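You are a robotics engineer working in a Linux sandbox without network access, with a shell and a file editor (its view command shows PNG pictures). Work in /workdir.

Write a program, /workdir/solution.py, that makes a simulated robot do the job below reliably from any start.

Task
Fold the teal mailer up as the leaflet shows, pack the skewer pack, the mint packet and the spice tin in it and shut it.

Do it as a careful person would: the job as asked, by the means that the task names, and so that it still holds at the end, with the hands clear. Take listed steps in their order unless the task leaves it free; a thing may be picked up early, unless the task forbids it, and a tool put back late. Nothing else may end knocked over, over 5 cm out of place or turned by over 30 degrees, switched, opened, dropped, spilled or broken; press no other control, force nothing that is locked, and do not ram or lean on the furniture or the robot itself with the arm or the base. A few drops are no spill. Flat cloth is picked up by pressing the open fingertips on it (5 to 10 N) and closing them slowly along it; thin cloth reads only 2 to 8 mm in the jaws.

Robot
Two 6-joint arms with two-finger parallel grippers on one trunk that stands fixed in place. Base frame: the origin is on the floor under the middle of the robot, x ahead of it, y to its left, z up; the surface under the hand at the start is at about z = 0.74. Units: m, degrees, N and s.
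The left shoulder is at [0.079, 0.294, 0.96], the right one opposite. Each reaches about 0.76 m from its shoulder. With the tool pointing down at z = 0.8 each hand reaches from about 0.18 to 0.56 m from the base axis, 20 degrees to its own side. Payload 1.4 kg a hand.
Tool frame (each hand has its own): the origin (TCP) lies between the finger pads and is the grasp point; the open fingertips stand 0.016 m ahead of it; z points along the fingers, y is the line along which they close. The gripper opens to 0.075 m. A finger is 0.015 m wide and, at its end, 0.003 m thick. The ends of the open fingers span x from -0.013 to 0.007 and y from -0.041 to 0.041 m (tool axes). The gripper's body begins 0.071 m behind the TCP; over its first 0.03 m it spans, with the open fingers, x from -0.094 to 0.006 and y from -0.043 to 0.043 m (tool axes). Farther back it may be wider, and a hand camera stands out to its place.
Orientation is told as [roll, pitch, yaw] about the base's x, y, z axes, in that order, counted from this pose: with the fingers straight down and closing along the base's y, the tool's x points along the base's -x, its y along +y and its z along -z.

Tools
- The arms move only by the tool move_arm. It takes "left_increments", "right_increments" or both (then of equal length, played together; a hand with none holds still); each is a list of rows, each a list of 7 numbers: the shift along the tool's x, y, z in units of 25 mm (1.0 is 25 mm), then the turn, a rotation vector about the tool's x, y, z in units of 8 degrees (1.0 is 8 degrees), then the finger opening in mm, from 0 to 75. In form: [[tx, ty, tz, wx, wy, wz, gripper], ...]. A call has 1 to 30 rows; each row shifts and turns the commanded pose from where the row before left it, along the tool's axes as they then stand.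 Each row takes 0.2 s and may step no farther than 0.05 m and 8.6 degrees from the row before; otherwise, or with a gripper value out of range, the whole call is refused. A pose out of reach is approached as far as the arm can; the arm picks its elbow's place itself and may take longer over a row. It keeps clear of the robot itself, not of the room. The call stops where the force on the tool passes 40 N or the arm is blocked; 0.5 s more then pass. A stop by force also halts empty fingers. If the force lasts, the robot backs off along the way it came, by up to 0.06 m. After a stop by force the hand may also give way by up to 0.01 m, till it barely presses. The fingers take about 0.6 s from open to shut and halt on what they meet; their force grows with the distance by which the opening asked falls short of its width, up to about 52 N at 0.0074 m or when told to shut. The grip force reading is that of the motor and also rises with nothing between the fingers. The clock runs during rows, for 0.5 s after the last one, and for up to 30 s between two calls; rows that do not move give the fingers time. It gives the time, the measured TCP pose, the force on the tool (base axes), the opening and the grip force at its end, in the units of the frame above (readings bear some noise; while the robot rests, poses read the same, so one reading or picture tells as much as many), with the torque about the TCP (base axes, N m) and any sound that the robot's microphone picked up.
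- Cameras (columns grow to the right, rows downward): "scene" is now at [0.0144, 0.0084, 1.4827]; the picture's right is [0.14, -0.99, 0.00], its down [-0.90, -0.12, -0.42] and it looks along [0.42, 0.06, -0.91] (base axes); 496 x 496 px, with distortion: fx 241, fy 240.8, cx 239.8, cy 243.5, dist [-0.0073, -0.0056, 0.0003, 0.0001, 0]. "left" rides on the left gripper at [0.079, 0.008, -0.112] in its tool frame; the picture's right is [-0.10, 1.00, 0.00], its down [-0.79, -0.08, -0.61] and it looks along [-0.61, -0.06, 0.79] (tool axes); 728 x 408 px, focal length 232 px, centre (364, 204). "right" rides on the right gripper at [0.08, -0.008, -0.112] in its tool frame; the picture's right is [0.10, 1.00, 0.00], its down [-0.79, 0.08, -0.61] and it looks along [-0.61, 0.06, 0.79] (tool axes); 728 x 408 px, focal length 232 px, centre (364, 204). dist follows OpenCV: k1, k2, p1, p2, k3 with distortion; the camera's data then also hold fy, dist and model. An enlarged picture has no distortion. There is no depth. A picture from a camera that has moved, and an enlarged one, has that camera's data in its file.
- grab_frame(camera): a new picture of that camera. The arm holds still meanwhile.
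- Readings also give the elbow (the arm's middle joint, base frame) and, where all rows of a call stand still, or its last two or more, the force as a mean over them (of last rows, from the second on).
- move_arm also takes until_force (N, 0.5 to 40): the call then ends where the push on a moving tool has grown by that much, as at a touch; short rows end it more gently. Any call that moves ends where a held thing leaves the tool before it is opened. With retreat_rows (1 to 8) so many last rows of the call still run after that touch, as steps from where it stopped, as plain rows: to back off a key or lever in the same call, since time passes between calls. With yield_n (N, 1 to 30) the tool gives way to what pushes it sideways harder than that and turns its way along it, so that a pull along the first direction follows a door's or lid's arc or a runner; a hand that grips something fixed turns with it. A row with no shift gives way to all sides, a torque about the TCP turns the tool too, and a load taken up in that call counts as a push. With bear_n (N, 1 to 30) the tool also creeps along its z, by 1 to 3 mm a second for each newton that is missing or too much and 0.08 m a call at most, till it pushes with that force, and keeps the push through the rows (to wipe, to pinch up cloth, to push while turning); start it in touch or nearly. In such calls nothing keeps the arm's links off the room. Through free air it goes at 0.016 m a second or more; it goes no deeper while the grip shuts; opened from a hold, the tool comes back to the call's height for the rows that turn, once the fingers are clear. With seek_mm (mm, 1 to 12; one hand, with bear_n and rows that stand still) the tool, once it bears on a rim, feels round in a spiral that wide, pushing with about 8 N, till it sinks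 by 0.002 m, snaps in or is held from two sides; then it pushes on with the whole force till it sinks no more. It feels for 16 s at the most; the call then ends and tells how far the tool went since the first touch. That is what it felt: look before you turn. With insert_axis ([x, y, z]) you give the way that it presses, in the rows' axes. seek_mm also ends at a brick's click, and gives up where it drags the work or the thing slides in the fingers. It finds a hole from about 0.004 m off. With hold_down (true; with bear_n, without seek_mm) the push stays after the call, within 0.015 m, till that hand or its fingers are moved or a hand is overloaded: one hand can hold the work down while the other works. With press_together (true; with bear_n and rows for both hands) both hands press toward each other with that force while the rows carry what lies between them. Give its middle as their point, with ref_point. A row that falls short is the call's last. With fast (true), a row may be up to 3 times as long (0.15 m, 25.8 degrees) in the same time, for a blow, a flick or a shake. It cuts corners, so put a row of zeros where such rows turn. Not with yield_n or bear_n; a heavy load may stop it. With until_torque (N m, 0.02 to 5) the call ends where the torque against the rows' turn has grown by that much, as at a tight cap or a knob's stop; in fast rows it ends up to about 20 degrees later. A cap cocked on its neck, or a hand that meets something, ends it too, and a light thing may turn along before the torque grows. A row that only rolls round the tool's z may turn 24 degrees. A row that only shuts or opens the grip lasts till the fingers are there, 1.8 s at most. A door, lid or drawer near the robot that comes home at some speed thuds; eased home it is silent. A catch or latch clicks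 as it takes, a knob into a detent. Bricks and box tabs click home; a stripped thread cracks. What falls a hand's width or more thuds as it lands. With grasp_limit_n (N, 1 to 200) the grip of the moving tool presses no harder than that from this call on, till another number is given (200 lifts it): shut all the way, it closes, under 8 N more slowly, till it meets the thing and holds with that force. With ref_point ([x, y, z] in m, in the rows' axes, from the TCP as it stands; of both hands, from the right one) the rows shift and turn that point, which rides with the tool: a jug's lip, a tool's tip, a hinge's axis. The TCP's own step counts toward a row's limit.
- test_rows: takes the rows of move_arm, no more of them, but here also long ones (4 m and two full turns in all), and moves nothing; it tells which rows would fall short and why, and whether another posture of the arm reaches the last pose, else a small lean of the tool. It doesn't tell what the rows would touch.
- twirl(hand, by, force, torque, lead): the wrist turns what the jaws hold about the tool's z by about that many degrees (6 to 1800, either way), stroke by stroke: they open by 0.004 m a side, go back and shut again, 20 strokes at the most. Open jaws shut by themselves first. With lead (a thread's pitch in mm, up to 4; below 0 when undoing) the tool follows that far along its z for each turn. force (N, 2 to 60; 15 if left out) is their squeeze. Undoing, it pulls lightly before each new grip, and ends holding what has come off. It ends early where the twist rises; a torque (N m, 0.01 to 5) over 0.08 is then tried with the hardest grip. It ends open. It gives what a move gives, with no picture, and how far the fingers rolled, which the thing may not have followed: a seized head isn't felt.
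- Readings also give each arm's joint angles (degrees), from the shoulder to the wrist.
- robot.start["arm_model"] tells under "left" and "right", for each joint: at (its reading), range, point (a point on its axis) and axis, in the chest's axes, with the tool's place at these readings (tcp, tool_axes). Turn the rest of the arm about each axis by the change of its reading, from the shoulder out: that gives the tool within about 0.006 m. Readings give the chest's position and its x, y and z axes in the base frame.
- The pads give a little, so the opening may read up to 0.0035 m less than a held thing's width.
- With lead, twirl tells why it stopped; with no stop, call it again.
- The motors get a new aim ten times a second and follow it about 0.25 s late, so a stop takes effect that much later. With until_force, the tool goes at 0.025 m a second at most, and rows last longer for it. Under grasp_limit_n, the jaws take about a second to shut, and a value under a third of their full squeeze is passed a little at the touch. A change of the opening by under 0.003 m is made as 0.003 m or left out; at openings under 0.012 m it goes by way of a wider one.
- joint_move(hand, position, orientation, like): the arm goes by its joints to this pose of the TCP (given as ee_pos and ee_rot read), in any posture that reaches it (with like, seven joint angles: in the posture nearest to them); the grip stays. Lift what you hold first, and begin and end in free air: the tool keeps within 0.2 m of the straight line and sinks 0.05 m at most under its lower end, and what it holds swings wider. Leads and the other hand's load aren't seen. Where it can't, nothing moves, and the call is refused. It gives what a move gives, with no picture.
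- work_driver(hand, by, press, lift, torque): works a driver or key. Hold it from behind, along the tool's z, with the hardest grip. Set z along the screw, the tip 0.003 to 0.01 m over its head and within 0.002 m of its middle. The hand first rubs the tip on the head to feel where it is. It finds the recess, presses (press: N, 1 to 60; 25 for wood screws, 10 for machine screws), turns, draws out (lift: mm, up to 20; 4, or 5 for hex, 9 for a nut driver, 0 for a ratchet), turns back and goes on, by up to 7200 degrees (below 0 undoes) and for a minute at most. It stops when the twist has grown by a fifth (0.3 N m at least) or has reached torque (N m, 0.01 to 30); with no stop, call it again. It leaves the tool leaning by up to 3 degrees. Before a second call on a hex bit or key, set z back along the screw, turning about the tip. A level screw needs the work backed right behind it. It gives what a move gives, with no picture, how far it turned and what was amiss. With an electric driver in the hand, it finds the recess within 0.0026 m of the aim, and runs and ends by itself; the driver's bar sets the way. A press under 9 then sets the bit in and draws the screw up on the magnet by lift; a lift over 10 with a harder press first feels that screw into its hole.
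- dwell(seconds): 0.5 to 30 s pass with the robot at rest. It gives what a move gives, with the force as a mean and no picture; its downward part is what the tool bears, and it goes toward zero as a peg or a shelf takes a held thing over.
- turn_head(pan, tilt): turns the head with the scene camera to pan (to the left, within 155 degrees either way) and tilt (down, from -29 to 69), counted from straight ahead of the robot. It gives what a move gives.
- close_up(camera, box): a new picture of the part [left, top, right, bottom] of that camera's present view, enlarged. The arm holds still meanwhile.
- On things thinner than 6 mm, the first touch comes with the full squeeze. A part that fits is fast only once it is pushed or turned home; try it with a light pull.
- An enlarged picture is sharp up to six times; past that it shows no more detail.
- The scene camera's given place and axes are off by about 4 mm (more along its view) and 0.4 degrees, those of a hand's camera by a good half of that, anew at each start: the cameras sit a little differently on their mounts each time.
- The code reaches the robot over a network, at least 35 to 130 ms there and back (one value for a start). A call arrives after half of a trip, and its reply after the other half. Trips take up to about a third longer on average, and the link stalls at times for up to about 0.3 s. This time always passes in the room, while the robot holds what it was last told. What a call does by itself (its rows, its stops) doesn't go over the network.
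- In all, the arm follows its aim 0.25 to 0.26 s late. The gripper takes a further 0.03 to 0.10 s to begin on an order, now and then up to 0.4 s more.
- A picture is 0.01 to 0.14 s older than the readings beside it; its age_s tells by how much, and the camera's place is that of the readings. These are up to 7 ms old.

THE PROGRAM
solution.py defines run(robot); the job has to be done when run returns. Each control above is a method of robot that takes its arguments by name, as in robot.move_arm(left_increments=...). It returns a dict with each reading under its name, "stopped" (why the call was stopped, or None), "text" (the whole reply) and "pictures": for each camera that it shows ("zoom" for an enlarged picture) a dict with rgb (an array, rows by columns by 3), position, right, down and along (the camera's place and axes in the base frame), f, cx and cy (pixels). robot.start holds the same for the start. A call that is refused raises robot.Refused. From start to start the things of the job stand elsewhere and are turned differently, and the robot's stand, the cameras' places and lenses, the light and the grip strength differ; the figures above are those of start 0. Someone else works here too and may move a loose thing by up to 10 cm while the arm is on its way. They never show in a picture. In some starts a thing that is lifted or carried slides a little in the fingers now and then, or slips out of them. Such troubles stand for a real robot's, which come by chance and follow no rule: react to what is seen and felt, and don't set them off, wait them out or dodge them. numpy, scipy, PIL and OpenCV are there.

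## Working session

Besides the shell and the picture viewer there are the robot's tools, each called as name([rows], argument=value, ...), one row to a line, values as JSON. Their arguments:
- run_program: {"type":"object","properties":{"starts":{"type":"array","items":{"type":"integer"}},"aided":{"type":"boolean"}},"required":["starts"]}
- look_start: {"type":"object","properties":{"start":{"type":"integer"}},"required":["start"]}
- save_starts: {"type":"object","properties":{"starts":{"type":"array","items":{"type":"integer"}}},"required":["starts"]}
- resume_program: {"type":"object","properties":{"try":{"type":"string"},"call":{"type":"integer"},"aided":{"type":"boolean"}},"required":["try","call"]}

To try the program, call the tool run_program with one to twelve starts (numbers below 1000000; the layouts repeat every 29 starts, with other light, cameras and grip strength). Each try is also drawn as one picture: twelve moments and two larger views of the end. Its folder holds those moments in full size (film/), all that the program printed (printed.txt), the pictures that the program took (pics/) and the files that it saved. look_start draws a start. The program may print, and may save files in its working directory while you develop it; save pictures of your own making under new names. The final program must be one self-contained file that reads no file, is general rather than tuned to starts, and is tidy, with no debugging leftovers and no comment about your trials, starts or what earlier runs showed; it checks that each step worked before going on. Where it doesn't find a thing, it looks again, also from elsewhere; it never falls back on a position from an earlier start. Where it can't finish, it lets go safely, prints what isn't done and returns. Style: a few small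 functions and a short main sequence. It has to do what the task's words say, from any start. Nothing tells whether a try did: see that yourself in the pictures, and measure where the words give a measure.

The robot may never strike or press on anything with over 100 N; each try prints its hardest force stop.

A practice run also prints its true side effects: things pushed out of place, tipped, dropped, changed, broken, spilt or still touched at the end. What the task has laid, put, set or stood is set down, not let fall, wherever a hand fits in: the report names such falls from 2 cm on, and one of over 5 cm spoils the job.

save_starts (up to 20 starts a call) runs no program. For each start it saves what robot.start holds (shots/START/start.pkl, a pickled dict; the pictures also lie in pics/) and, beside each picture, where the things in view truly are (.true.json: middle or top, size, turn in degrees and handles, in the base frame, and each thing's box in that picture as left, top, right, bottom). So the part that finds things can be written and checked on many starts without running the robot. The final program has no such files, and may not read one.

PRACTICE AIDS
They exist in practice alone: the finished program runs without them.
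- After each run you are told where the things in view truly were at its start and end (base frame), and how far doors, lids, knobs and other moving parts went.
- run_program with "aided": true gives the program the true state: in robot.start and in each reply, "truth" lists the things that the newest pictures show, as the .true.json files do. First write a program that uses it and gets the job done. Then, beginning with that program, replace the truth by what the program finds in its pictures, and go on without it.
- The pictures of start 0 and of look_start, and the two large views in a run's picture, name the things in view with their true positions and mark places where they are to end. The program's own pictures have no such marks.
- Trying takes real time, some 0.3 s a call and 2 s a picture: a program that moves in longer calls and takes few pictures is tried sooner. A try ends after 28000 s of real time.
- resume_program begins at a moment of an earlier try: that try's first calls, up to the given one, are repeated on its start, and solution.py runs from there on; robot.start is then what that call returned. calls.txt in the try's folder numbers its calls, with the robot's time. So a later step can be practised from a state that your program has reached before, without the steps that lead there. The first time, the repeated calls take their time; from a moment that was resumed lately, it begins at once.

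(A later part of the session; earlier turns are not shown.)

```bash
cd /workdir && cat dev/fold.py
```

```text
UP = np.array([0, 0, 1.0])
CREASE = 1.1
def rest(angle): return max(0, 0.63 * (angle - 12))
def hold(g, arm, box, p, lean, force=16, over=100):
    """press the blank to the table at p with the shut fingertips"""
    g.go(arm, box.hand((*p, over), lean), width=0, step=0.04, turn=8)
    g.reach(arm, box.hand((*p, 20), lean), step=0.02); g.go(arm, box.hand((*p, 5), lean), step=0.004)
    g.go(arm, arm.goal(), push=-force * UP); say(g, 'hold', arm, box)
def brace(arm, push): return [(arm.aim, arm.width, np.array(push, float))]
def lift_off(g, arm, by=0.1):
    g.play({arm: brace(arm, [0, 0, 0])}); g.go(arm, shifted(arm.goal(), by * UP), step=0.04)
def pry(g, arm, holder, box, edge, inward, arm_mm, x, force, lift, top, name=None, width=40):
    """raise a flat panel by its edge, with the friction of one finger pad"""
    inward = np.array([*inward, 0.])
    z = 0.12 * inward - UP; R = box.tool((0, 0, 0), z, x)[:3, :3]; way = box.way(inward)
    pad = np.array([0, -np.sign(R[:, 1] @ way) * width / 2000, TIP[2]])
    pose = lambda s, h: box.tool(np.array([*edge, h]) + s * inward, z, x, pad)
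    g.go(arm, pose(-12, 100), pose(-12, 25), width=width, step=0.04, turn=8)
    g.reach(arm, pose(-8, 14)); g.go(arm, pose(-8, 2), step=0.004); g.go(arm, arm.goal(), push=-3 * UP); say(g, 'down', arm, box, pad)
    h = box.local(at(arm, pad))[2]; down = holder.push
    g.go(arm, pose(0, h), push=2 * way - 2 * UP, step=0.003)
    g.play({arm: brace(arm, force * way - 2 * UP), holder: brace(holder, down - 0.4 * force * way)})
    track = []; q = arm.aim; a = 0
    while a < top:
        a += np.degrees(min(2.5 + a / 5, 7) / arm_mm); r = np.radians(a); k = np.radians(max(0, a - 20))
        q = arm.joints(pose(arm_mm * (1 - np.cos(r)), h + arm_mm * np.sin(r)), q); trace(q, {name: a} if name else {})
        track.append((q, width, force * min(1, 1.3 - a / 100) * (np.cos(k) * way - np.sin(k) * UP) + UP * min(a / 2, lift)))
    say(g, 'in', arm, box, pad)
    g.play({arm: track}); say(g, f'pry {h:.1f}', arm, box, pad)
    g.take(g.robot.dwell(seconds=2))
    g.play({arm: brace(arm, [0, 0, 0]), holder: brace(holder, down)})
    g.go(arm, shifted(arm.goal(), 0.012 * (UP - way)), pose(-15, arm_mm * np.sin(r) + 15), step=0.03)
def against(box, name, bent, p, lean, gap=0):
    """pose with the shut fingertips at the point p of a panel's outer face"""
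    R = box.hand((0, 0, 0), lean)[:3, :3]; n = box.way(UP, name, bent)
    return tool(box.point((*p, -gap - 6 * abs(n @ R[:, 0]) - 3 * abs(n @ R[:, 1])), name, bent), R[:, 2], R[:, 0])
def follow(g, arm, keys, pose, step, width, chunk=4, gain=0.6, wait=0, tip=TIP, quiet=False):
    """move through the key rows, read between them by pose(row) -> (pose, push, bent), leaning harder where the hand lags"""
    track = []; q = arm.aim; keys = np.array(keys, float)
    if not gain: arm.extra = 0 * arm.extra
    for a, b in zip(keys, keys[1:]):
        n = int((np.abs(b - a) / step).max()) + 1
        for i in range(1, n + 1):
            T, push, bent = pose(*(a + (b - a) * i / n)); q = arm.joints(T, q); trace(q, bent); track.append((q, width, push))
    track += [track[-1]] * int(wait * chunk / (0.6 + 0.2 * chunk))
    for i in range(0, len(track), chunk):
        g.play({arm: track[i:i + chunk]}); quiet or say(g, "go", arm, g.box, tip)
        arm.extra = np.clip(arm.extra + gain * (arm.aim - arm.q), -0.1, 0.1)
    g.box.angle.update(bent)
def pad_of(box, lean, way, width=40):
    """the tip of the finger that lies on the side away from `way`"""
    R = box.hand((0, 0, 0), lean)[:3, :3]
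    return np.array([0, -np.sign(R[:, 1] @ box.way(way)) * width / 2000, TIP[2]])
def tent(g, box):
    L, R = g.left, g.right; V = -70; lean = (0, 8, -90); pad = pad_of(box, lean, (1, 0, 0), 30)
    g.go(R, box.hand((-140, -100, 120), lean), step=0.04, turn=8, width=30)
    hold(g, L, box, (108, 0), (-80, 44, -40), 18); true_box(g, box)
    g.reach(R, box.hand((-143, V, 40), lean, pad), box.hand((-140, V, 14), lean, pad)); g.go(R, box.hand((-140, V, 2), lean, pad), step=0.004); g.go(R, R.goal(), push=-3 * UP); say(g, 'down', R, box, pad)
    h = box.local(at(R, pad))[2]; down = L.push
    def edge(a, tilt, deep, inward, up):
        r = np.radians(a); c, s = np.cos(r), np.sin(r)
        return box.hand((61.5 - 193 * c, V, h + 193 * s), (0, tilt, -90), pad - [0, 0, deep / 1000]), box.way([inward * c + up * s, inward / 8, up * c - inward * s]), {}
    g.go(R, edge(0, 8, 0, 0, 0)[0], push=box.way([2, 0, -2]), step=0.003)
    g.play({R: brace(R, edge(0, 8, 0, 9, -2)[1]), L: brace(L, down - box.way([4, 0, 0]))}); say(g, 'in', R, box, pad)
    follow(g, R, [(0, 8, 0, 9, -1), (1.5, 8, 0, 9, 1.5), (4, 10, 0, 9, 2), (15, 22, 1, 9, 2), (30, 30, 4, 8, 2), (48, 30, 8, 6, 2)], edge, [1, 2, 2, 9, 1.2], 30, chunk=10, gain=0, tip=pad)
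    g.take(g.robot.dwell(seconds=6)); say(g, 'top', R, box, pad)
    g.play({L: brace(L, down)})
    follow(g, R, [(48, 30, 8, 3, 0), (14, 20, 8, 0, 0)], edge, [4, 4, 2, 9, 1.2], 30, chunk=30, gain=0, tip=pad)
    g.go(R, shifted(R.goal(), box.way([-0.02, 0, 0.0])), shifted(R.goal(), box.way([-0.02, -0.02, 0.03]))); box.angle.update(back=12); true_box(g, box); say(g, 'V'); save(g, 'V')
def front_wall3(g, box):
    L, R = g.left, g.right; V = -50; rise = np.radians(box.angle['back'])
    def grip(wall, down=5): return pinch_pose(box, 'front', {'front': wall}, (-107, V), 47, -1), -down * UP, {'front': wall}
    T = grip(62)[0]; low = np.array([0, -0.0375 * np.sign(T[2, 1]), TIP[2]]); edge = 61.5 - 193 * np.cos(rise)
    under = lambda ahead, h: tool(box.point((edge + ahead, V, h)), T[:3, 2], T[:3, 0], low)
    g.go(R, under(-12, 70), width=75, step=0.04, turn=8); g.reach(R, under(-6, 22), step=0.015); g.go(R, under(0, 11), step=0.003); say(g, 'before', R, box, low)
    g.go(R, under(16, 11), step=0.004); say(g, 'under', R, box, low); zoom(g)
    track = g.track(R, [T], step=0.005)
    g.play({R: [(q, w, p) for (q, _, p), w in zip(track, np.linspace(75, 0, len(track) + 1)[1:])] + [(track[-1][0], 0, -3 * UP)] * 3}); say(g, 'pinch', R, box); zoom(g)
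    check(R.opening > 0.001, 'no pinch')
    g.play({L: brace(L, [0, 0, 0])}); g.go(L, shifted(L.goal(), [0.0, 0.03, 0.06]), shifted(L.goal(), [-0.03, 0.2, 0.12]), step=0.04); say(g, 'holder off', R, box)
    follow(g, R, [(62, 3), (100, 6), (150, 6)], grip, 5, 0, chunk=6, gain=0); zoom(g)
    g.take(g.robot.dwell(seconds=9)); say(g, 'held', R, box)
    follow(g, R, [(150, 6), (84, 3)], grip, 6, 0, chunk=30, gain=0)
    g.go(R, R.goal(), width=40); g.go(R, shifted(R.goal(), -0.06 * R.goal()[:3, 2])); box.angle.update(front=80); true_box(g, box); say(g, 'free'); zoom(g); save(g, 'front')
def pinch_front(g, arm, box, v=-50, heading=30):
    at_wall = lambda r, a=78: pinch_pose(box, "front", {"front": a}, (-61.5 - r, v), heading, -1)
    g.go(arm, at_wall(110), width=36, step=0.04, turn=8); g.reach(arm, at_wall(85), at_wall(45), step=0.02)
    g.play({arm: [(arm.aim, 0, np.zeros(3))] * 4 + [(arm.aim, 0, -6 * UP)]}); check(arm.opening > 0.001, 'no front')
    g.go(arm, at_wall(45, 62), push=-6 * UP); say(g, 'front held', arm, box); return at_wall
def let_go(g, arm, by=0.06, width=40):
    g.play({arm: [(arm.aim, arm.width, np.zeros(3))] + [(arm.aim, width, np.zeros(3))] * 2}); T = arm.goal(); g.go(arm, shifted(T, -by * T[:3, 2]), step=0.02)
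def back_wall3(g, box):
    L, R = g.left, g.right; W = ('wing', 1)
    def slot(back, lid, wing, heading, ahead=0, up=0):
        bent = {'back': back, 'lid': lid, W: wing}
        return pinch_pose(box, W, bent, (192, 120), heading, -1), box.way([ahead, 0, up]), bent
    g.go(L, box.hand((180, 200, 130), (-62, 60, -80)), step=0.04, turn=8, width=40)
    g.go(R, shifted(R.goal(), 0.06 * UP))
    hold(g, R, box, (8, -18), (63, 22, -30), over=150); true_box(g, box); a = box.angle['back']
    T = slot(a, 0, 30, -72)[0]; z, x = T[:3, 2], T[:3, 0]; low = np.array([0, -0.02 * np.sign(T[2, 1]), TIP[2]]); h = max(9, 130 * np.sin(np.radians(a)) - 16); u = 61.5 + 130 * np.cos(np.radians(a))
    g.reach(L, box.tool((u - 10, 172, h + 20), z, x, low), step=0.02); g.go(L, box.tool((u - 9, 165, h), z, x, low), step=0.004); say(g, 'before', L, box, low); zoom(g)
    g.go(L, box.tool((u + 2, 122, h), z, x, low), step=0.008); say(g, 'under', L, box, low)
    g.go(L, slot(a + 2, 2, 30, -73)[0], width=14, step=0.005); g.play({L: [(L.aim, 0, L.push)] * 5}); say(g, 'slot', L, box); save(g, 'slot'); check(L.opening > 0.001, 'no wing')
    follow(g, L, [(a + 2, 2, 30, -73, 0, 2), (35, 3, 27, -82, -1, 2), (60, 3, 26, -92, -1.5, 2), (80, 0, 18, -102, -2, 0), (86, 0, 16, -102, -2, -9)], slot, [4, 4, 4, 4, 2, 3], 0, chunk=15, gain=0)
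    lift_off(g, R, 0.1); g.go(R, box.hand((-20, -230, 150), (63, 35, -30)), box.hand((90, -220, 110), (80, 55, -30)), step=0.04, turn=8); say(g, 'alone', L, box); save(g, 'alone')
    end = (158, -14, 0, -100, 0, -10)
    up = [(86, 0, 16, -102, -2, -9), (110, 0, 12, -104, -4, -10), (135, -8, 4, -104, -3, -10), end]
    follow(g, L, up, slot, 4, 0, wait=9, gain=0.4); zoom(g); g.robot.grab_frame(camera='right')
    follow(g, L, [end, (120, -8, 8, -102, -1, -5), (90, -5, 16, -100, 0, -3)], slot, 6, 0, chunk=30, gain=0)
    let_go(g, L); true_box(g, box); say(g, 'free'); zoom(g); g.robot.grab_frame(camera='right'); save(g, 'back')
def sided(s, lean): return s * lean[0], lean[1], s * lean[2]
def aside(box, s): return box.hand((-40, s * 215, 140), sided(s, (-60, 42, -75)))
def ears(g, box, s):
    arm, holder = (g.left, g.right)[::s]
    g.play({a: g.track(a, [aside(box, a.sign)], 0, step=0.04, turn=8) for a in g.arms})
    g.go(holder, box.hand((-10, -s * 110, 125), sided(s, (60, 30, -33))), step=0.04, turn=8)
    hold(g, holder, box, (12, -s * 13), sided(s, (60, 27, -33)), over=105); true_box(g, box)
    for name, e, keys in ((('back ear', s), 1, [(-10, -72, 55, -90, 22), (-10, -72, 55, -90, 0), (90, -58, 52, -108, 0), (130, -42, 47, -124, 0), (163, -31, 50, -120, 0)]),
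                          (('front ear', s), -1, [(0, -50, 55, -90, 22), (0, -50, 55, -90, 0), (90, -70, 55, -98, 0), (130, -78, 57, -100, 0), (163, -85, 62, -90, 0)])):
        def push(a, az, tilt, roll, gap, out=0): return against(box, name, {name: a}, (e * 97, s * (141 + out)), sided(s, (az, tilt, roll)), gap), np.zeros(3), {name: a}
        T = push(*keys[0], 45)[0]
        g.go(arm, shifted(T, 0.02 * UP), step=0.04, turn=8); g.reach(arm, push(*keys[0])[0]); say(g, 'before', arm, box)
        follow(g, arm, keys, push, [9, 6, 6, 6, 8], 0, chunk=7, gain=0); g.settle(arm); say(g, 'in', arm, box); zoom(g)
        g.take(g.robot.dwell(seconds=6)); say(g, 'held', arm, box)
        follow(g, arm, [keys[4], keys[3], keys[2], (75, *keys[2][1:4], 20)], push, [12, 8, 8, 8, 10], 0, chunk=30, gain=0); box.angle[name] = 88
        g.go(arm, shifted(arm.goal(), box.way([0, s * 0.05, 0.02]))); say(g, 'free'); zoom(g)
    lift_off(g, holder, 0.1); g.go(holder, box.hand((-10, -s * 110, 125), sided(s, (60, 30, -33))), step=0.04, turn=8); true_box(g, box); save(g, f'ears{s}')
def astride(box, s, u, v, h, tilt, lean, tip=TIP):
    """pose with the jaws across a side wall; tilt: toward the box, lean: toward the lid"""
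    t, l = np.radians([tilt, lean]); way = np.array([0, -s * np.sin(t), -np.cos(t)]); ahead = np.array([1., 0, 0])
    return box.tool((u, s * v, h), np.cos(l) * way + np.sin(l) * ahead, np.sin(l) * way - np.cos(l) * ahead, tip)
def rolled(s, outer, over):
    top = min(0.82 * over, 90); return {('outer', s): outer, ('top', s): top, ('inner', s): over - top}
def roll_pose(box, s, outer, over, tilt, width, lean=38, u=0, reach=42):
    bent = rolled(s, outer, over); p = box.local(box.point((0, s * (181 + reach), 0), ('inner', s), bent))
    return astride(box, s, u, s * p[1], p[2], tilt, lean, TIP - [0, s * width / 2000, 0]), bent
def square_up(g, box, s):
    arm = (g.left, g.right)[::s][0]
    pose = lambda u, v, h: box.hand((u, s * v, h), sided(s, (-65 + u / 4, 57, 0)))
    g.go(arm, pose(-30, 150, 110), width=0, step=0.04, turn=8)
    for e in (-1, 1):
        g.go(arm, pose(e * 40, 82, 85)); g.go(arm, pose(e * 40, 82, 68), step=0.004); g.go(arm, arm.goal(), push=-4 * UP); say(g, 'on ear', arm, box)
        for u, h in ((30, 66), (20, 62), (10, 56)): g.go(arm, pose(e * u, 82, h), push=-4 * UP, step=0.004); say(g, 'press', arm, box)
        zoom(g); g.go(arm, pose(e * 10, 82, 85))
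    g.go(arm, pose(0, 170, 130)); true_box(g, box); say(g, 'square')
def side(g, box, s):
    arm, holder = (g.left, g.right)[::s]; inward = box.way([0, -s, 0]); O = ('outer', s)
    g.go(holder, box.hand((-10, -s * 110, 135), sided(s, (60, 30, -33))), width=0, step=0.04, turn=8)
    hold(g, holder, box, (8, -s * 42), sided(s, (62, 25, -29)), over=105); true_box(g, box); save(g, f'held{s}')
def pry_side(g, box, s):
    arm, holder = (g.left, g.right)[::s]; inward = box.way([0, -s, 0]); O = ('outer', s)
    pad = TIP + [0, s * 0.02, 0]; at_edge = lambda v, h, lean=0, tilt=8: astride(box, s, 0, v, h, tilt, lean, pad)
    g.go(arm, at_edge(262, 90), at_edge(262, 25), width=40, step=0.04, turn=8); g.reach(arm, at_edge(259, 14)); g.go(arm, at_edge(259, 2), step=0.004); g.go(arm, arm.goal(), push=-3 * UP); say(g, 'down', arm, box, pad)
    h = box.local(at(arm, pad))[2]; g.go(arm, at_edge(249, h), push=2 * inward - 2 * UP, step=0.003)
    def edge(a, force, up):
        r = np.radians(a); c, n = np.cos(r), np.sin(r); k = 0.85 * r
        return astride(box, s, 0, 176 + 73 * c, h + 73 * n, 8 + a / 8, 14 * r * r, pad), (force * np.cos(k) + up * np.sin(k)) * inward + (up * np.cos(k) - force * np.sin(k)) * UP, {('top', s): a}
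    g.play({arm: brace(arm, 6.5 * inward - 2 * UP)}); say(g, 'in', arm, box, pad)
    follow(g, arm, [(0, 6.5, -1), (4, 6.5, 1), (30, 6.5, 1), (68, 6, 1)], edge, [3.5, 9, 9], 40, chunk=4, gain=0, tip=pad); zoom(g)
    g.take(g.robot.dwell(seconds=2))
    follow(g, arm, [(68, 3, 0), (35, 0, 0)], edge, 8, 40, chunk=30, gain=0, tip=pad)
    g.go(arm, shifted(arm.goal(), -0.04 * inward)); say(g, 'raised'); zoom(g); save(g, f'raised{s}')
def roll(g, box, s):
    arm, holder = (g.left, g.right)[::s]; inward = box.way([0, -s, 0])
    keys = np.array([(0, 25, 50, 0), (20, 38, 57, 10), (45, 42, 60, 50), (70, 45, 60, 75), (90, 55, 58, 75), (90, 90, 37, 63), (90, 135, 7, 40), (90, 160, -13, 32), (90, 170, -13, 24), (90, 180, -13, 16), (90, 180, -4, 9)], float)
    T = roll_pose(box, s, *keys[0])[0]
    g.go(arm, shifted(T, -0.045 * inward + 0.02 * UP), width=0); g.reach(arm, shifted(T, -0.04 * inward - 0.004 * UP)); g.go(arm, shifted(T, -0.004 * UP), step=0.01); say(g, 'under', arm, box)
    for a, b in zip(keys, keys[1:]):
        track = []; q = arm.aim
        for k in np.linspace(a, b, 7)[1:]:
            T, bent = roll_pose(box, s, *k); q = arm.joints(T, q); trace(q, bent); track.append((q, k[3], np.zeros(3)))
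        g.play({arm: track}); say(g, f'roll {b}', arm, box, TIP - [0, s * b[3] / 2000, 0])
    g.heard = ''
    save(g, f'rolled{s}'); g.go(arm, astride(box, s, 4, 100, 20, 0, 41), step=0.004, push=-3 * UP, width=14); say(g, 'palm', arm, box)
    for force in (14, 20, 22):
        g.play({arm: [(arm.aim, w, -force * UP) for w in (12, 0, 0, 0, 14, 14, 14)]}); say(g, f'lock {force}', arm, box)
        if 'click' in g.heard: break
    g.play({arm: [(arm.aim, 14, -f * UP) for f in (14, 7, 0)] + [(arm.aim, 36, 0 * UP)] * 2}); g.go(arm, shifted(arm.goal(), 0.075 * UP)); g.go(arm, aside(box, s), step=0.04, turn=8)
    lift_off(g, holder, 0.1); g.go(holder, box.hand((-10, -s * 110, 135), sided(s, (60, 30, -33))), aside(box, -s), step=0.04, turn=8)
    true_box(g, box); box.angle.update(rolled(s, 90, 180)); say(g, 'locked'); zoom(g); save(g, f'locked{s}')
def wing(g, box, s, most=153):
    arm = (g.left, g.right)[::s][0]; name = ('wing', s)
    keys = [(-10, -80, 62, -90, 22, 0), (-10, -80, 62, -90, 0, 0), (15, -77, 61, -92, 0, 3), (90, -68, 60, -100, 0, 4), (130, -55, 58, -110, 0, 3), (most, -45, 60, -110, 0, 2)]
    def push(a, az, tilt, roll, gap, force, out=0):
        return against(box, name, {name: a}, (188, s * (139 + out)), sided(s, (az, tilt, roll)), gap), force * box.way(UP, name, {name: a - 25}), {name: a}
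    T = push(*keys[0], 45)[0]
    g.go(arm, shifted(T, 0.02 * UP), step=0.04, turn=8, width=0); g.reach(arm, push(*keys[0])[0]); say(g, 'before', arm, box)
    follow(g, arm, keys, push, [7, 6, 6, 6, 8, 2], 0, chunk=4, gain=0); g.settle(arm); say(g, 'in', arm, box); zoom(g)
    g.take(g.robot.dwell(seconds=6)); say(g, 'held', arm, box)
    follow(g, arm, [keys[5], (*keys[4][:5], 0), (*keys[3][:5], 0), (75, *keys[3][1:4], 20, 0)], push, [12, 8, 8, 8, 10, 2], 0, chunk=30, gain=0); box.angle[name] = 88
    g.go(arm, shifted(arm.goal(), box.way([0, s * 0.07, 0.02]))); say(g, 'free')
def tuck_grip(box, s, t, lid=None, down=0):
    bent = {'tuck': t} if lid is None else {'tuck': t, 'lid': lid}
    return pinch_pose(box, 'tuck', bent, (294, s * 62), -s * 102, -s), -down * UP, bent
def take_tuck(g, box, s):
    arm = (g.left, g.right)[::s][0]; T = tuck_grip(box, s, box.angle['tuck'])[0]
    g.go(arm, shifted(T, -0.075 * T[:3, 2]), width=36, step=0.04, turn=8); g.reach(arm, shifted(T, -0.04 * T[:3, 2]), T, step=0.015); say(g, 'around', arm, box)
    g.play({arm: [(arm.aim, 0, 0 * UP)] * 4}); say(g, 'pinch', arm, box); check(arm.opening > 0.001, 'no tuck')
def tuck(g, box):
    L, R = g.left, g.right; grip = lambda *k: tuck_grip(box, -1, *k)
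    take_tuck(g, box, -1)
    follow(g, R, [(0, box.angle['lid'], 0), (15, 4, 6), (104, 3, 6)], grip, [5, 2, 2], 0, chunk=6, gain=0); zoom(g)
    g.take(g.robot.dwell(seconds=6)); say(g, 'held', R, box)
    follow(g, R, [(104, 3, 6), (58, 1, 6)], grip, 6, 0, chunk=30, gain=0); true_box(g, box); save(g, 'tuck')
    wing(g, box, 1); let_go(g, R, 0.08, 36); true_box(g, box); say(g, 'let go'); save(g, 'wing1')
    take_tuck(g, box, 1); g.go(L, L.goal(), push=-6 * UP); true_box(g, box); wing(g, box, -1); let_go(g, L, 0.08, 36); true_box(g, box); say(g, 'let go'); save(g, 'wing-1')
def shut_pose(box, lid, t, tilt, width, r=42):
    lean = (0, tilt, -90); bent = {'lid': lid, 'tuck': t}
    return box.hand(box.local(box.point((252 + r, 0, 0), 'tuck', bent)), lean, pad_of(box, lean, (1, 0, 0), width)), bent
def shut(g, box):
    R = g.right; t0 = box.angle['tuck']
    keys = np.array([(0, t0, 50, 52, 0), (3, t0 + 10, 48, 52, 4), (12, 105, 30, 52, 5), (26, 112, 10, 46, 5), (30, 118, 10, 36, 5), (45, 118, 22, 36, 3), (58, 118, 33, 36, 2), (67, 114, 40, 39, 2)], float)
    T = shut_pose(box, *keys[0, :4])[0]
    g.go(R, shifted(T, [-0.03, -0.15, 0.03]), shifted(T, [-0.02, 0, 0.03]), width=52, step=0.04, turn=8); g.reach(R, shifted(T, 0.008 * UP)); say(g, 'over', R, box, pad_of(box, (0, 50, -90), (1, 0, 0), 40))
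    for a, b in zip(keys, keys[1:]):
        track = []; q = R.aim
        for k in np.linspace(a, b, 7)[1:]:
            T, bent = shut_pose(box, *k[:4]); q = R.joints(T, q); trace(q, bent); track.append((q, k[3], -k[4] * UP))
        g.play({R: track}); say(g, f'shut {b}', R, box, pad_of(box, (0, b[2], -90), (1, 0, 0), b[3]))
    save(g, 'tucked')
    for lid, width, force in ((74, 48, 2), (80, 60, 3), (88, 66, 4), (90, 66, 8), (90, 66, 14)):
        lean = (0, 30, -90); pad = pad_of(box, lean, (-1, 0, 0), width)
        g.go(R, box.hand(box.local(box.point((226, 0, 0), 'lid', {'lid': lid})), lean, pad), width=width, push=-force * UP, step=0.004); say(g, f'lid {lid}', R, box, pad)
    g.take(g.robot.dwell(seconds=10)); lift_off(g, R, 0.06); say(g, 'off'); g.take(g.robot.dwell(seconds=10)); say(g, 'later'); zoom(g); save(g, 'shut')
```

```bash
cd /workdir && cat dev/mock.py dev/geo.py dev/plan.py dev/an4.py dev/an5.py dev/top.py
```

```text
"""dry run of solution.py on an ideal robot: python3 dev/mock.py [start]"""
import sys, json, pickle, runpy, numpy as np, os
os.chdir('/tmp')
ns = runpy.run_path('/workdir/solution.py'); globals().update({k: v for k, v in ns.items() if not k.startswith('__')})
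n = int(sys.argv[1]) if len(sys.argv) > 1 else 0
exec(open('/workdir/dev/geo.py').read())
_play = Rig.play; worst = {}
def _check(g, state, bent={}):
    P = {a: arm_pts(a.chain, q + a.off, w, a.sign) for a, (q, w, f) in state.items()}
    C = {a: arm_pts(a.chain, q + a.chain.fk(q, True)[1][:3].T @ f / STIFF + np.where(a.lean > 0, BAND[0], -BAND[1]) * a.lean, w, a.sign) for a, (q, w, f) in state.items()}
    f = sys._getframe(2)
    while f.f_code.co_name in ('go', 'reach', 'play', 'both', '<listcomp>', '<lambda>', 'settle', 'follow'): f = f.f_back
    key = f'{f.f_code.co_name}:{f.f_lineno}<{f.f_back.f_code.co_name}:{f.f_back.f_lineno}'
    def note(kind, d, lim, what):
        if d < lim and d < worst.get((key, kind), (9,))[0]: worst[key, kind] = (d, what + ' ' + str([round(v) for v in bent.values()] or ''))
    d, a, b = gap(*P.values()); note('arms', d, 0.02, f'{a}-{b}')
    d, a, b = gap(*C.values()); note('ARMS CMD', d, 0.012, f'{a}-{b}')
    note('FOREARM CMD', forearm(*C.values()), 0.045, '')
    for a, parts in C.items():
        X = np.vstack([v for k, v in parts.items() if k != 'l1']); note('TRUNK CMD', np.maximum(X[:, 0] - 0.15, X[:, 2] - 0.92).min(), 0.015, a.side)
    for a, parts in P.items():
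        for k, X in parts.items():
            if k == 'finger': X = X.reshape(2, len(FINGER), 3)[:, FINGER[:, 2] < -25].reshape(-1, 3)
            if k != 'l1': note('table', X[:, 2].min() - 0.74, 0.008, a.side + ' ' + k)
            box = getattr(g, 'box', None)
            if box is not None and k in ('body', 'cam', 'l3', 'l2', 'finger'):
                for nme, (_, _, _, poly) in PANELS.items():
                    F = box.frame(nme, bent); Y = (X - F[:3, 3]) @ F[:3, :3] * 1000; Y = Y[abs(Y[:, 2] - 1.5) < 7]
                    for y in Y:
                        if cv2.pointPolygonTest(np.array(poly, 'f4'), (float(y[0]), float(y[1])), False) > 0: note('hit ' + short(nme), abs(y[2] - 1.5) / 1000, 0.005, a.side + ' ' + k)
def play(g, tracks, **kw):
    n = max(map(len, tracks.values()))
    for i in sorted({*range(0, n, 2), n - 1}):
        st = {a: tracks[a][min(i, len(tracks[a]) - 1)] if a in tracks else (a.aim, a.width, a.push) for a in g.arms}
        bent = {}
        for q, _, _ in st.values(): bent.update(TRACE.get(q.tobytes(), {}))
        _check(g, st, bent)
    return _play(g, tracks, **kw)
Rig.play = play
_joints = Arm.joints
def joints(a, T, q=None):
    q = _joints(a, T, q); f = sys._getframe(1)
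    while f.f_code.co_name in ('go', 'reach', 'track', 'both', '<listcomp>', '<lambda>'): f = f.f_back
    key = (f'{f.f_code.co_name}:{f.f_lineno}<{f.f_back.f_code.co_name}:{f.f_back.f_lineno}', 'leaned')
    if a.turned > 3 and a.turned / 1000 > worst.get(key, (0,))[0]: worst[key] = (a.turned / 1000, a.side + str(np.degrees(q).round()))
    return q
Arm.joints = joints
Rig.touch = lambda g, arm, tip=TIP, **k: g.go(arm, shifted(arm.goal(), [0, 0, 0.742 - (arm.goal()[:3, :3] @ tip + arm.goal()[:3, 3])[2]]))
class Robot:
    Refused = RuntimeError
    def __init__(s):
        s.start = pickle.load(open(f'/workdir/shots/{n}/start.pkl', 'rb')); T = {}
        for c in ('scene', 'left', 'right'):
            for t in json.load(open(f'/workdir/shots/{n}/pics/000_{c}.true.json'))['things']: T[t['name']] = t
        s.start['truth'] = [t for t in T.values() if 'mailer ' not in t['name']]; s.r = dict(s.start); s.t = 0
        s.ch = {h: Chain(s.start, h) for h in ('left', 'right')}
        s.q = {h: np.radians(s.start[h + '_joint angles'])[JOINTS] for h in s.ch}
        s.cmd = {h: read_pose(s.start, h) for h in s.ch}; s.qc = dict(s.q)
        if CK:
            ck = pickle.loads(__import__('base64').b64decode(CK)); s.start['truth'] = s.r['truth'] = []
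            for d in ck['arms']: h = d['side']; s.q[h] = d['aim']; s.qc[h] = d['sent']; s.cmd[h] = d['cmd']; s.ch[h] = Chain(ck['start'], h)
    def move_arm(s, **kw):
        for h in s.ch:
            for r in kw.get(h + '_increments', []):
                assert np.linalg.norm(r[:3]) <= 2 and np.linalg.norm(r[3:6]) <= 8.6 / 8 and 0 <= r[6] <= 75
                s.cmd[h] = s.cmd[h] @ T_of(np.array(r[:3]) * .025, rv(np.radians(np.array(r[3:6]) * 8)))
                s.qc[h], e, _ = s.ch[h].ik(s.cmd[h], s.qc[h])
                if e > 2e-3: print('MOCK short', h, s.cmd[h][:3, 3], e)
                s.q[h] = np.clip(s.q[h], s.qc[h] - BAND[0], s.qc[h] - BAND[1]); s.r[h + '_width'] = r[6] / 1000
            F = s.ch[h].fk(s.q[h]); s.r[h + '_ee_pos'] = list(F[:3, 3]); s.r[h + '_ee_rot'] = list(to_rpy(F[:3, :3]))
            s.r[h + '_joint angles'] = list(np.insert(np.degrees(s.q[h]), 2, 0))
        s.t += 0.6 + 0.2 * max(len(kw.get(h + '_increments', [])) for h in s.ch); s.r['time_s'] = round(s.t, 1)
        return dict(s.r)
    def joint_move(s, hand, position, orientation, like):
        s.cmd[hand] = T_of(position, rpy(orientation)); s.qc[hand], e, _ = s.ch[hand].ik(s.cmd[hand], np.radians(like)[JOINTS]); assert e < 1e-3
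        return s.move_arm(**{hand + '_increments': [[0] * 6 + [s.r[hand + '_width'] * 1000]]})
    def dwell(s, seconds): s.t += seconds; return dict(s.r)
    def test_rows(s, **kw): return {}
    def turn_head(s, **kw): return dict(s.r)
    def grab_frame(s, camera): return {'pictures': {camera: s.start['pictures'][camera]}}
    def close_up(s, camera, box): return {'pictures': {'zoom': s.start['pictures'][camera]}}
if os.path.exists('log.txt'): os.remove('log.txt')
r = Robot()
try: run(r)
finally:
    for (k, kind), (d, what) in worst.items(): print(k, kind, round(d * 1000), what)
print('mock ok', round(r.t), 's')
"""offline surface points of arm and hand"""
from scipy.spatial import cKDTree
def _boxpts(lo, hi, n=12):
    g = [np.linspace(a, b, max(2, int(abs(b - a) / n) + 2)) for a, b in zip(lo, hi)]
    P = np.stack(np.meshgrid(*g, indexing='ij'), -1).reshape(-1, 3)
    return P[((P == lo) | (P == hi)).any(1)]
def _cyl(a, b, r, n=12):
    a, b = np.array(a, float), np.array(b, float); d = (b - a) / np.linalg.norm(b - a); e = np.cross(d, [.3, .5, .8]); e /= np.linalg.norm(e); f = np.cross(d, e)
    t = np.linspace(0, 1, int(np.linalg.norm(b - a) / n) + 2); w = np.linspace(0, 2 * np.pi, max(5, int(6.3 * r / n)), endpoint=False)
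    ring = np.outer(np.cos(w), e) + np.outer(np.sin(w), f)
    return np.vstack([a + (b - a) * k + r * ring for k in t] + [a + r / 2 * ring, b + r / 2 * ring])
_Z = np.arange(16, -56, -3.); _X = np.interp(-_Z, [-16, 0, 20, 32, 44], [-6, -22, -43, -58, -94]); _Y = np.interp(-_Z, [-16, 0, 20, 42, 55], [3, 7, 14, 25, 27])
FINGER = np.array([(x, y, z) for z, x0, y0 in zip(_Z, _X, _Y) for x in np.linspace(x0, 6, max(3, int((6 - x0) / 7))) for y in (0, y0)])
BODY = np.vstack([_boxpts([-94, -45, -85], [6, 45, -56]), _cyl([-44, 0, -85], [-44, 0, -196], 29), _boxpts([-92, -15, -105], [-72, 15, -85])])
def hand_pts(w, sign=1):
    cam = np.vstack([_cyl([-15, 0, -125], [80, 8 * sign, -125], 6), _boxpts([78, 8 * sign - 13, -133], [104, 8 * sign + 13, -106])])
    return {'finger': np.vstack([FINGER + [0, w / 2, 0], FINGER * [1, -1, 1] - [0, w / 2, 0]]) / 1000, 'body': BODY / 1000, 'cam': cam / 1000}
LINKS = {1: _cyl([80, 0, 960], [80, 0, 1224], 42, 20), 2: np.vstack([_cyl([80, 0, 1224], [20, 0, 1280], 38, 20), _cyl([20, 0, 1280], [20, 0, 1469], 32, 15), _cyl([20, -35, 1469], [20, 35, 1469], 32)]),
         3: np.vstack([_cyl([20, 0, 1469], [-45, 0, 1500], 25), _cyl([-19, 0, 1543], [-80, 0, 1543], 30)])}
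def arm_pts(ch, q, w, sign):
    out = {}; T = ch.fk(q)
    for k, P in hand_pts(w, sign).items(): out[k] = P @ T[:3, :3].T + T[:3, 3]
    for j, P in LINKS.items():
        D = ch.fk(np.r_[q[:j + 1], np.zeros(5 - j)]) @ np.linalg.inv(ch.fk(np.zeros(6)))
        out[f'l{j}'] = (P / 1000 + [0, 0.3 * sign, 0]) @ D[:3, :3].T + D[:3, 3]
    return out
def gap(A, B):
    ka = np.concatenate([[k] * len(v) for k, v in A.items()]); kb = np.concatenate([[k] * len(v) for k, v in B.items()])
    d, i = cKDTree(np.vstack(list(A.values()))).query(np.vstack(list(B.values())), distance_upper_bound=0.15); j = d.argmin()
    return (d[j], ka[i[j]], kb[j]) if np.isfinite(d[j]) else (0.15, '', '')
def forearm(A, B): return min(gap({'l2': A['l2']}, B)[0], gap({'l2': B['l2']}, A)[0])
"""offline pose design: exec after solution.py"""
import sys, pickle, runpy, os, numpy as np
os.chdir('/tmp')
globals().update({k: v for k, v in runpy.run_path('/workdir/solution.py').items() if not k.startswith('__')})
exec(open('/workdir/dev/geo.py').read())
START = pickle.load(open('/workdir/shots/0/start.pkl', 'rb'))
L, R = Arm(START, 'left'), Arm(START, 'right')
for a in (L, R): a.off = np.radians([0, -2.5, 4, -4, 0, 0])
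box = Mailer(T_of([0.42, 0, 0.74], np.eye(3)))
HULL = {}
for n, (_, _, _, poly) in PANELS.items():
    P = cv2.convexHull(np.array(poly, 'f4'))[:, 0].astype(float); E = np.roll(P, -1, 0) - P; N = np.c_[E[:, 1], -E[:, 0]] / np.linalg.norm(E, axis=1)[:, None]
    if ((P.mean(0) - P[0]) @ N[0]) > 0: N = -N
    HULL[n] = (N, (N * P).sum(1))
def clear(arm, T, w=0, bent={}, skip=(), q0=None, tipfree=28):
    """joints, points, and least clearance (mm) with its reason"""
    try: q = arm.joints(T, q0)
    except Unreachable: return None, None, (-100, 'reach')
    P = arm_pts(arm.chain, q + arm.off, w, arm.sign); out = [(30 - 4 * arm.turned, 'leaned'), (np.degrees(q[2] + arm.off[2]) - 28, 'stretched')]
    parts = dict(P); parts['finger'] = P['finger'].reshape(2, len(FINGER), 3)[:, FINGER[:, 2] < 16 - tipfree].reshape(-1, 3); parts.pop('l1')
    X = np.vstack(list(parts.values())); K = np.concatenate([[k] * len(v) for k, v in parts.items()]); bonus = np.where(K == 'finger', 8, 0)
    d = (X[:, 2] - 0.743) * 1000 + bonus; out.append((d.min(), 'table ' + K[d.argmin()]))
    d = np.maximum(X[:, 0] - 0.15, X[:, 2] - 0.92) * 1000; out.append((d.min(), 'trunk ' + K[d.argmin()]))
    for n, (N, c) in HULL.items():
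        if n in skip: continue
        F = box.frame(n, bent)
        if F[2, 2] > 0.9999 and F[2, 3] < 0.7405: continue
        Y = (X - F[:3, 3]) @ F[:3, :3] * 1000
        d = np.hypot(np.maximum((Y[:, :2] @ N.T - c).max(1), 0), Y[:, 2] - 1.5) - 5 + bonus; out.append((d.min(), short(n) + ' ' + K[d.argmin()]))
    return q, P, min(out)
def pair(a, b):
    if a[1] is None or b[1] is None: return (-100, 'reach')
    d, i, j = gap(a[1], b[1]); return (d * 1000 - 10, f'arms {i}-{j}')
def cmd(arm, c, w, push):
    if c[0] is None: return c
    return c[0], arm_pts(arm.chain, c[0] + arm.chain.fk(c[0], True)[1][:3].T @ np.array(push, float) / STIFF, w, arm.sign), c[2]
def trunk(c):
    if c[1] is None: return (-100, 'reach')
    X = np.vstack([v for k, v in c[1].items() if k != 'l1']); return (np.maximum(X[:, 0] - 0.15, X[:, 2] - 0.92).min() * 1000 - 8, 'cmd trunk')
def search(f, p, sd, n=500, lo=-np.inf, hi=np.inf, cap=22, seed=0):
    """f(p) -> list of (clearance, reason)"""
    rng = np.random.default_rng(seed); p0 = np.array(p, float); sd = np.array(sd, float)
    def score(p):
        o = f(p); v = np.minimum([x[0] for x in o], cap); return v.min() + 0.2 * v.mean() - 0.15 * (((p - p0) / np.maximum(sd, 1e-9)) ** 2).sum(), o
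    best = p0; sb, ob = score(best)
    for i in range(n):
        c = np.clip(best + sd * rng.normal(size=len(sd)) * (rng.random(len(sd)) < 0.5) * rng.choice([1, .4, .15]), lo, hi); s, o = score(c)
        if s > sb: best, sb, ob = c, s, o
    print(np.round(best).tolist(), [(round(a), b) for a, b in sorted(ob)[:5]])
    return best
def draw(states, bent={}, out='/tmp/m.png'):
    img = np.full((500, 1500, 3), 255, 'u1')
    views = [lambda X: np.c_[250 - X[:, 1] * 650, 540 - X[:, 0] * 650], lambda X: np.c_[480 + X[:, 0] * 650, 480 - (X[:, 2] - .74) * 650], lambda X: np.c_[1250 - X[:, 1] * 650, 480 - (X[:, 2] - .74) * 650]]
    for v in views:
        for s, col in zip(states, ((200, 0, 0), (0, 0, 200))):
            for x, y in v(np.vstack(list(s[1].values()))).astype(int): cv2.circle(img, (x, y), 1, col)
        for n, (_, _, _, poly) in PANELS.items(): cv2.polylines(img, [v(np.array([box.point((*p, 1.5), n, bent) for p in poly])).astype('i4')], True, (0, 140, 0), 2)
    cv2.imwrite(out, img)
def duo(l, r, fl=(0, 0, 0), fr=(0, 0, 0), wl=0, wr=0, tag=''):
    """clearances of a pair of states and of their commanded poses"""
    cl, cr = cmd(L, l, wl, fl), cmd(R, r, wr, fr)
    return [(d, f'{tag} {n}') for d, n in (l[2], r[2], pair(l, r), (pair(cl, cr)[0] + 5, 'cmd ' + pair(cl, cr)[1]), (forearm(cl[1], cr[1]) * 1000 - 45 if cl[1] and cr[1] else -100, 'cmd forearm'), trunk(cl), trunk(cr))]
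def plus(c, by): return c[0], c[1], (c[2][0] + by, c[2][1])
import sys; sys.path.insert(0,'dev')
from kin import *
exec(open('dev/vis.py').read())
from scipy.optimize import least_squares
from scipy.ndimage import map_coordinates, distance_transform_edt as edt
np.set_printoptions(precision=1,suppress=True,linewidth=200)
P,pts,nrm=outline()
res=[]
for run in ['005_start0','005_start5']:
    log=pickle.load(open(f'runs/{run}/log.pkl','rb')); st=log[0][1]
    tr={t['name']:t for t in st['truth']}; c=tr['teal mailer']['centre']; ax=tr['teal mailer left outer wall']['pivot']; bx=tr['teal mailer right outer wall']['pivot']
    d=np.subtract(tr['teal mailer left inner wall']['handles'][0],tr['teal mailer right inner wall']['handles'][0]); yaw=np.arctan2(d[1],d[0])-np.pi/2
    B=T_of([c[0],c[1],0.7425],rv([0,0,yaw]))
    X=np.c_[pts,0*pts[:,0]]@B[:3,:3].T+B[:3,3]
    ims=[]
    for i,e in enumerate(log):
        if e[0]!='pic': continue
        h=e[1]; p=e[2]['pictures'][h]; r=log[i-1][2]; E=read_pose(r,h)
        t=tealness(p['rgb']); rgb=p['rgb'].astype(int)
        teal=t>0.15; wood=(t<-0.12)
        sd=cv2.GaussianBlur((edt(~teal)-edt(teal)).astype('f4'),(0,0),0.8)
        known=cv2.dilate((~teal&~wood).astype('u1'),np.ones((1,1)))
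        gray=cv2.dilate(cv2.morphologyEx(known,cv2.MORPH_OPEN,np.ones((7,7))),np.ones((9,9)))
        C0=cam_T(p)
        def pose(x): 
            D=T_of(E[:3,3]+x[:3],rv(x[3:]))@T_of(-E[:3,3],np.eye(3)); return D@C0
        x=np.zeros(6)
        for sc in (15,6,2,1):
            uv=project(p,X,pose(x)); ok=(uv[:,0]>3)&(uv[:,0]<724)&(uv[:,1]>3)&(uv[:,1]<404)
            ok[ok]&=gray[uv[ok,1].astype(int),uv[ok,0].astype(int)]==0
            def f(x):
                uv=project(p,X[ok],pose(x))-0.5; return np.r_[map_coordinates(sd,uv.T[::-1],order=1,mode='nearest'),x[:3]*100,x[3:]*10]
            s=least_squares(f,x,loss='cauchy',f_scale=sc,x_scale=[.001]*3+[.005]*3); x=s.x
        q=np.array(r[h+'_joint angles'])[JOINTS]
        print(run,h,q,'dp',x[:3]*1000,'dr',np.degrees(x[3:]),'tool',np.degrees(E[:3,:3].T@x[3:]),ok.sum(),np.median(np.abs(s.fun)).round(2))
        res.append((run,h,r,x))
        im=p['rgb'][...,::-1].copy()
        for u,v in project(p,X,pose(x))[ok]: cv2.circle(im,(int(u),int(v)),1,(0,0,255),-1)
        ims.append(im)
    cv2.imwrite('/tmp/m.png',np.vstack([np.hstack(ims[k:k+2]) for k in (0,4,14)]))
pickle.dump(res,open('/tmp/res.pkl','wb'))
import sys; sys.path.insert(0,'dev')
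from kin import *
np.set_printoptions(precision=2,suppress=True,linewidth=200)
res=pickle.load(open('/tmp/res.pkl','rb'))
def grav(ch,q):
    T,P=ch.fk(q,pts=True); _,J=ch.fk(q,True); A=J[3:].T
    coms=[(1,(P[1]+P[2])/2,1.2),(2,(P[2]+P[3])/2,1.0),(3,P[4],0.45),(4,P[5],0.4),(5,(P[5]*.6+T[:3,3]*.4),0.6)]
    return np.array([sum(np.cross(c-P[j],[0,0,-9.81*m])@A[j] for k,c,m in coms if k>=j) for j in range(6)])
for run in ['005_start0','005_start5']:
    st=pickle.load(open(f'runs/{run}/log.pkl','rb'))[0][1]
    for h in ('left','right'):
        ch=Chain(st,h); R=[r for r in res if r[0]==run and r[1]==h]
        W=np.array([1,1,1,.15,.15,.15])*1000
        for mode in (0,1,2):
            A=[];b=[]
            for _,_,r,x in R:
                q=np.radians(r[h+'_joint angles'])[JOINTS]; T,J=ch.fk(q,True); g=grav(ch,q)
                cols=[J]
                if mode>=1:
                    Rm=T[:3,:3]; cols.append(np.block([[Rm,0*Rm],[0*Rm,Rm]]))
                if mode>=2: cols.append((J*g)[:,1:5]*0.1)
                A.append(np.hstack(cols)*W[:,None]); b.append(x*W)
            A=np.vstack(A); b=np.concatenate(b)
            lam=np.r_[[20]*6,[500]*3,[250]*3,[30]*4][:A.shape[1]]
            s=np.linalg.lstsq(np.vstack([A,np.diag(lam)]),np.r_[b,0*lam],rcond=None)[0]
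            e=(b-A@s).reshape(-1,6)/W
            print(run,h,mode,np.degrees(s[:6]),s[6:9]*1000,np.degrees(s[9:]),'rms mm',e[:,:3].std(0)*1000,'deg',np.degrees(e[:,3:].std(0)))
import sys; sys.path.insert(0,'dev')
from kin import *
exec(open('dev/vis.py').read())
import json
ims=[]
S=300
xs=np.arange(1.0,0.05,-1/S); ys=np.arange(0.75,-0.75,-1/S)
X,Y=np.meshgrid(xs,ys,indexing='ij')
px=lambda p:(int((0.75-p[1])*S),int((1.0-p[0])*S))
P,_,_=outline()
for n in range(int(sys.argv[1]),int(sys.argv[2])):
    s=pickle.load(open(f'shots/{n}/start.pkl','rb')); p=s['pictures']['scene']
    uv=project(p,np.stack([X,Y,0*X+0.74],-1)).astype('f4')
    im=cv2.remap(p['rgb'][...,::-1],uv[...,0],uv[...,1],cv2.INTER_LINEAR).copy()
    T={}
    for c in ('scene','left','right'):
        for t in json.load(open(f'shots/{n}/pics/000_{c}.true.json'))['things']: T[t['name']]=t
    m=T['teal mailer']; R=rv([0,0,np.radians(m['yaw']+90)])[:2,:2]
    cv2.polylines(im,[np.array([px(R@q+m['centre'][:2]) for q in P])],True,(255,255,0),1)
    cv2.polylines(im,[np.array([px(q+[0.42,0]) for q in P])],True,(255,0,255),1)
    for k in ('skewer pack','mint packet','spice tin'):
        if k in T:
            t=T[k]; R=rv([0,0,np.radians(t['yaw'])])[:2,:2]; a,b=np.array(t['size'][:2])/2
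            cv2.polylines(im,[np.array([px(R@q+t['centre'][:2]) for q in np.array([[a,b],[-a,b],[-a,-b],[a,-b]])])],True,(255,255,255),1)
    cv2.putText(im,str(n),(5,20),0,0.7,(0,255,255),2)
    ims.append(im)
while len(ims)%4: ims.append(0*ims[0])
cv2.imwrite('/tmp/m.png',np.vstack([np.hstack(ims[i:i+4]) for i in range(0,len(ims),4)]))
```

View /workdir/start0/pics/000_scene.png

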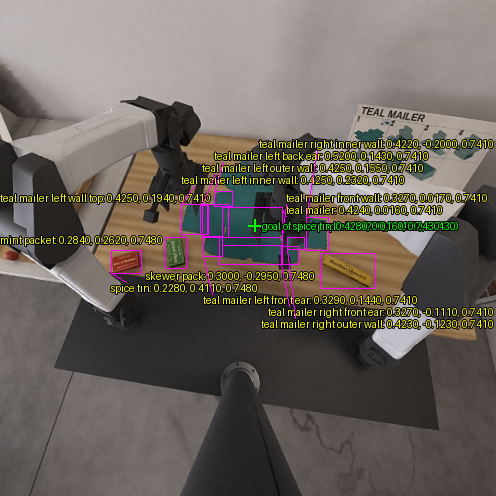

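```bash
cd /workdir && ls shots/0 shots/0/pics && python3 -c "
import json,pickle
d=json.load(open('shots/0/pics/000_scene.true.json'))
for t in (d if isinstance(d,list) else d['things']): print(t)
s=pickle.load(open('shots/0/start.pkl','rb'));print([k for k in s]); print({k:v for k,v in s['pictures']['scene'].items() if k!='rgb'})
" | cut -c1-330; python3 dev/top.py 0 29; ls /tmp/*.png
```

```text
shots/0:
pics
start.pkl

shots/0/pics:
000_left.json
000_left.png
000_left.true.json
000_right.json
000_right.png
000_right.true.json
000_scene.json
000_scene.png
000_scene.true.json
{'name': 'teal mailer', 'centre': [0.424, 0.016, 0.741], 'size': [0.206, 0.123, 0.003], 'yaw': -90.0, 'tilt': 0, 'foot_top_z': [0.74, 0.743], 'box': [222, 207, 282, 245]}
{'name': 'skewer pack', 'centre': [0.3, -0.295, 0.748], 'size': [0.158, 0.036, 0.016], 'yaw': -112.0, 'tilt': 0, 'foot_top_z': [0.74, 0.756], 'box': [321, 253, 374, 288]}
{'name': 'teal mailer inside', 'top': [0.428, 0.016, 0.743], 'size': [0.162, 0.096], 'yaw': -90.0}
{'name': 'mint packet', 'centre': [0.284, 0.262, 0.748], 'size': [0.095, 0.052, 0.016], 'yaw': -157.0, 'tilt': 0, 'foot_top_z': [0.74, 0.756], 'box': [165, 237, 186, 268]}
{'name': 'spice tin', 'centre': [0.228, 0.411, 0.748], 'size': [0.085, 0.055, 0.017], 'yaw': -64.0, 'tilt': 0, 'foot_top_z': [0.74, 0.757], 'box': [111, 250, 141, 273]}
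{'name': 'teal mailer left front ear', 'centre': [0.329, 0.144, 0.741], 'handles': [[0.333, 0.166, 0.741]], 'moves': 'turns', 'axis': [1.0, -0.01, 0.0], 'pivot': [0.327, 0.117, 0.741], 'now': -0.0, 'shut_open': [90.0, 0.0], 'box': [203, 236, 222, 256]}
{'name': 'teal mailer front wall', 'centre': [0.327, 0.017, 0.741], 'moves': 'turns', 'axis': [0.01, 1.0, 0.0], 'pivot': [0.362, 0.016, 0.741], 'now': 0.0, 'shut_open': [90.0, 0.0], 'box': [219, 237, 282, 264]}
{'name': 'teal mailer right front ear', 'centre': [0.327, -0.111, 0.741], 'handles': [[0.331, -0.133, 0.741]], 'moves': 'turns', 'axis': [-1.0, 0.01, 0.0], 'pivot': [0.325, -0.083, 0.741], 'now': -0.0, 'shut_open': [90.0, 0.0], 'box': [281, 246, 298, 264]}
{'name': 'teal mailer left wall top', 'centre': [0.425, 0.194, 0.741], 'moves': 'turns', 'axis': [1.0, -0.01, 0.0], 'pivot': [0.425, 0.19, 0.741], 'now': 0.0, 'shut_open': [90.0, 0.0], 'box': [200, 205, 208, 234]}
{'name': 'teal mailer left inner wall', 'centre': [0.425, 0.232, 0.741], 'handles': [[0.425, 0.259, 0.741]], 'moves': 'turns', 'axis': [1.0, -0.01, 0.0], 'pivot': [0.425, 0.197, 0.741], 'now': 0.0, 'shut_open': [90.0, 0.0], 'box': [181, 204, 207, 234]}
{'name': 'teal mailer left outer wall', 'centre': [0.425, 0.155, 0.741], 'moves': 'turns', 'axis': [1.0, -0.01, 0.0], 'pivot': [0.424, 0.119, 0.741], 'now': 0.0, 'shut_open': [90.0, 0.0], 'box': [202, 204, 228, 237]}
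{'name': 'teal mailer right outer wall', 'centre': [0.423, -0.123, 0.741], 'moves': 'turns', 'axis': [-1.0, 0.01, 0.0], 'pivot': [0.423, -0.087, 0.741], 'now': 0.0, 'shut_open': [90.0, 0.0], 'box': [287, 237, 304, 249]}
{'name': 'teal mailer right wall top', 'centre': [0.423, -0.162, 0.741], 'moves': 'turns', 'axis': [-1.0, 0.01, 0.0], 'pivot': [0.423, -0.158, 0.741], 'now': 0.0, 'shut_open': [90.0, 0.0]}
{'name': 'teal mailer left back ear', 'centre': [0.52, 0.143, 0.741], 'handles': [[0.516, 0.165, 0.741]], 'moves': 'turns', 'axis': [1.0, -0.01, 0.0], 'pivot': [0.522, 0.115, 0.741], 'now': 0.0, 'shut_open': [90.0, 0.0], 'box': [214, 191, 232, 206]}
{'name': 'teal mailer right inner wall', 'centre': [0.422, -0.2, 0.741], 'handles': [[0.422, -0.227, 0.741]], 'moves': 'turns', 'axis': [-1.0, 0.01, 0.0], 'pivot': [0.423, -0.165, 0.741], 'now': 0.0, 'shut_open': [90.0, 0.0], 'box': [306, 217, 328, 250]}
{'name': 'teal mailer right back ear', 'centre': [0.519, -0.112, 0.741], 'handles': [[0.515, -0.134, 0.741]], 'moves': 'turns', 'axis': [-1.0, 0.01, 0.0], 'pivot': [0.521, -0.084, 0.741], 'now': 0.0, 'shut_open': [90.0, 0.0]}
['stopped', 'text', 'time_s', 'left_ee_pos', 'left_ee_rot', 'left_wrist_force', 'left_wrist_torque', 'left_width', 'left_gripper_force', 'left_joint angles', 'left_elbow', 'right_ee_pos', 'right_ee_rot', 'right_wrist_force', 'right_wrist_torque', 'right_width', 'right_gripper_force', 'right_joint angles', 'right_elbow', 'chest p
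{'position': array([0.0144, 0.0084, 1.4827]), 'right': array([ 0.1371, -0.9906,  0.    ]), 'down': array([-0.8993, -0.1244, -0.4191]), 'along': array([ 0.4152,  0.0575, -0.9079]), 'f': 241.0, 'cx': 239.8, 'cy': 243.5, 'fy': 240.8, 'dist': array([-0.0073, -0.0056,  0.0003,  0.0001,  0.    ]), 'model': 'radial', 'age_s': 0.031}
/tmp/m.png
/tmp/m1.png
```

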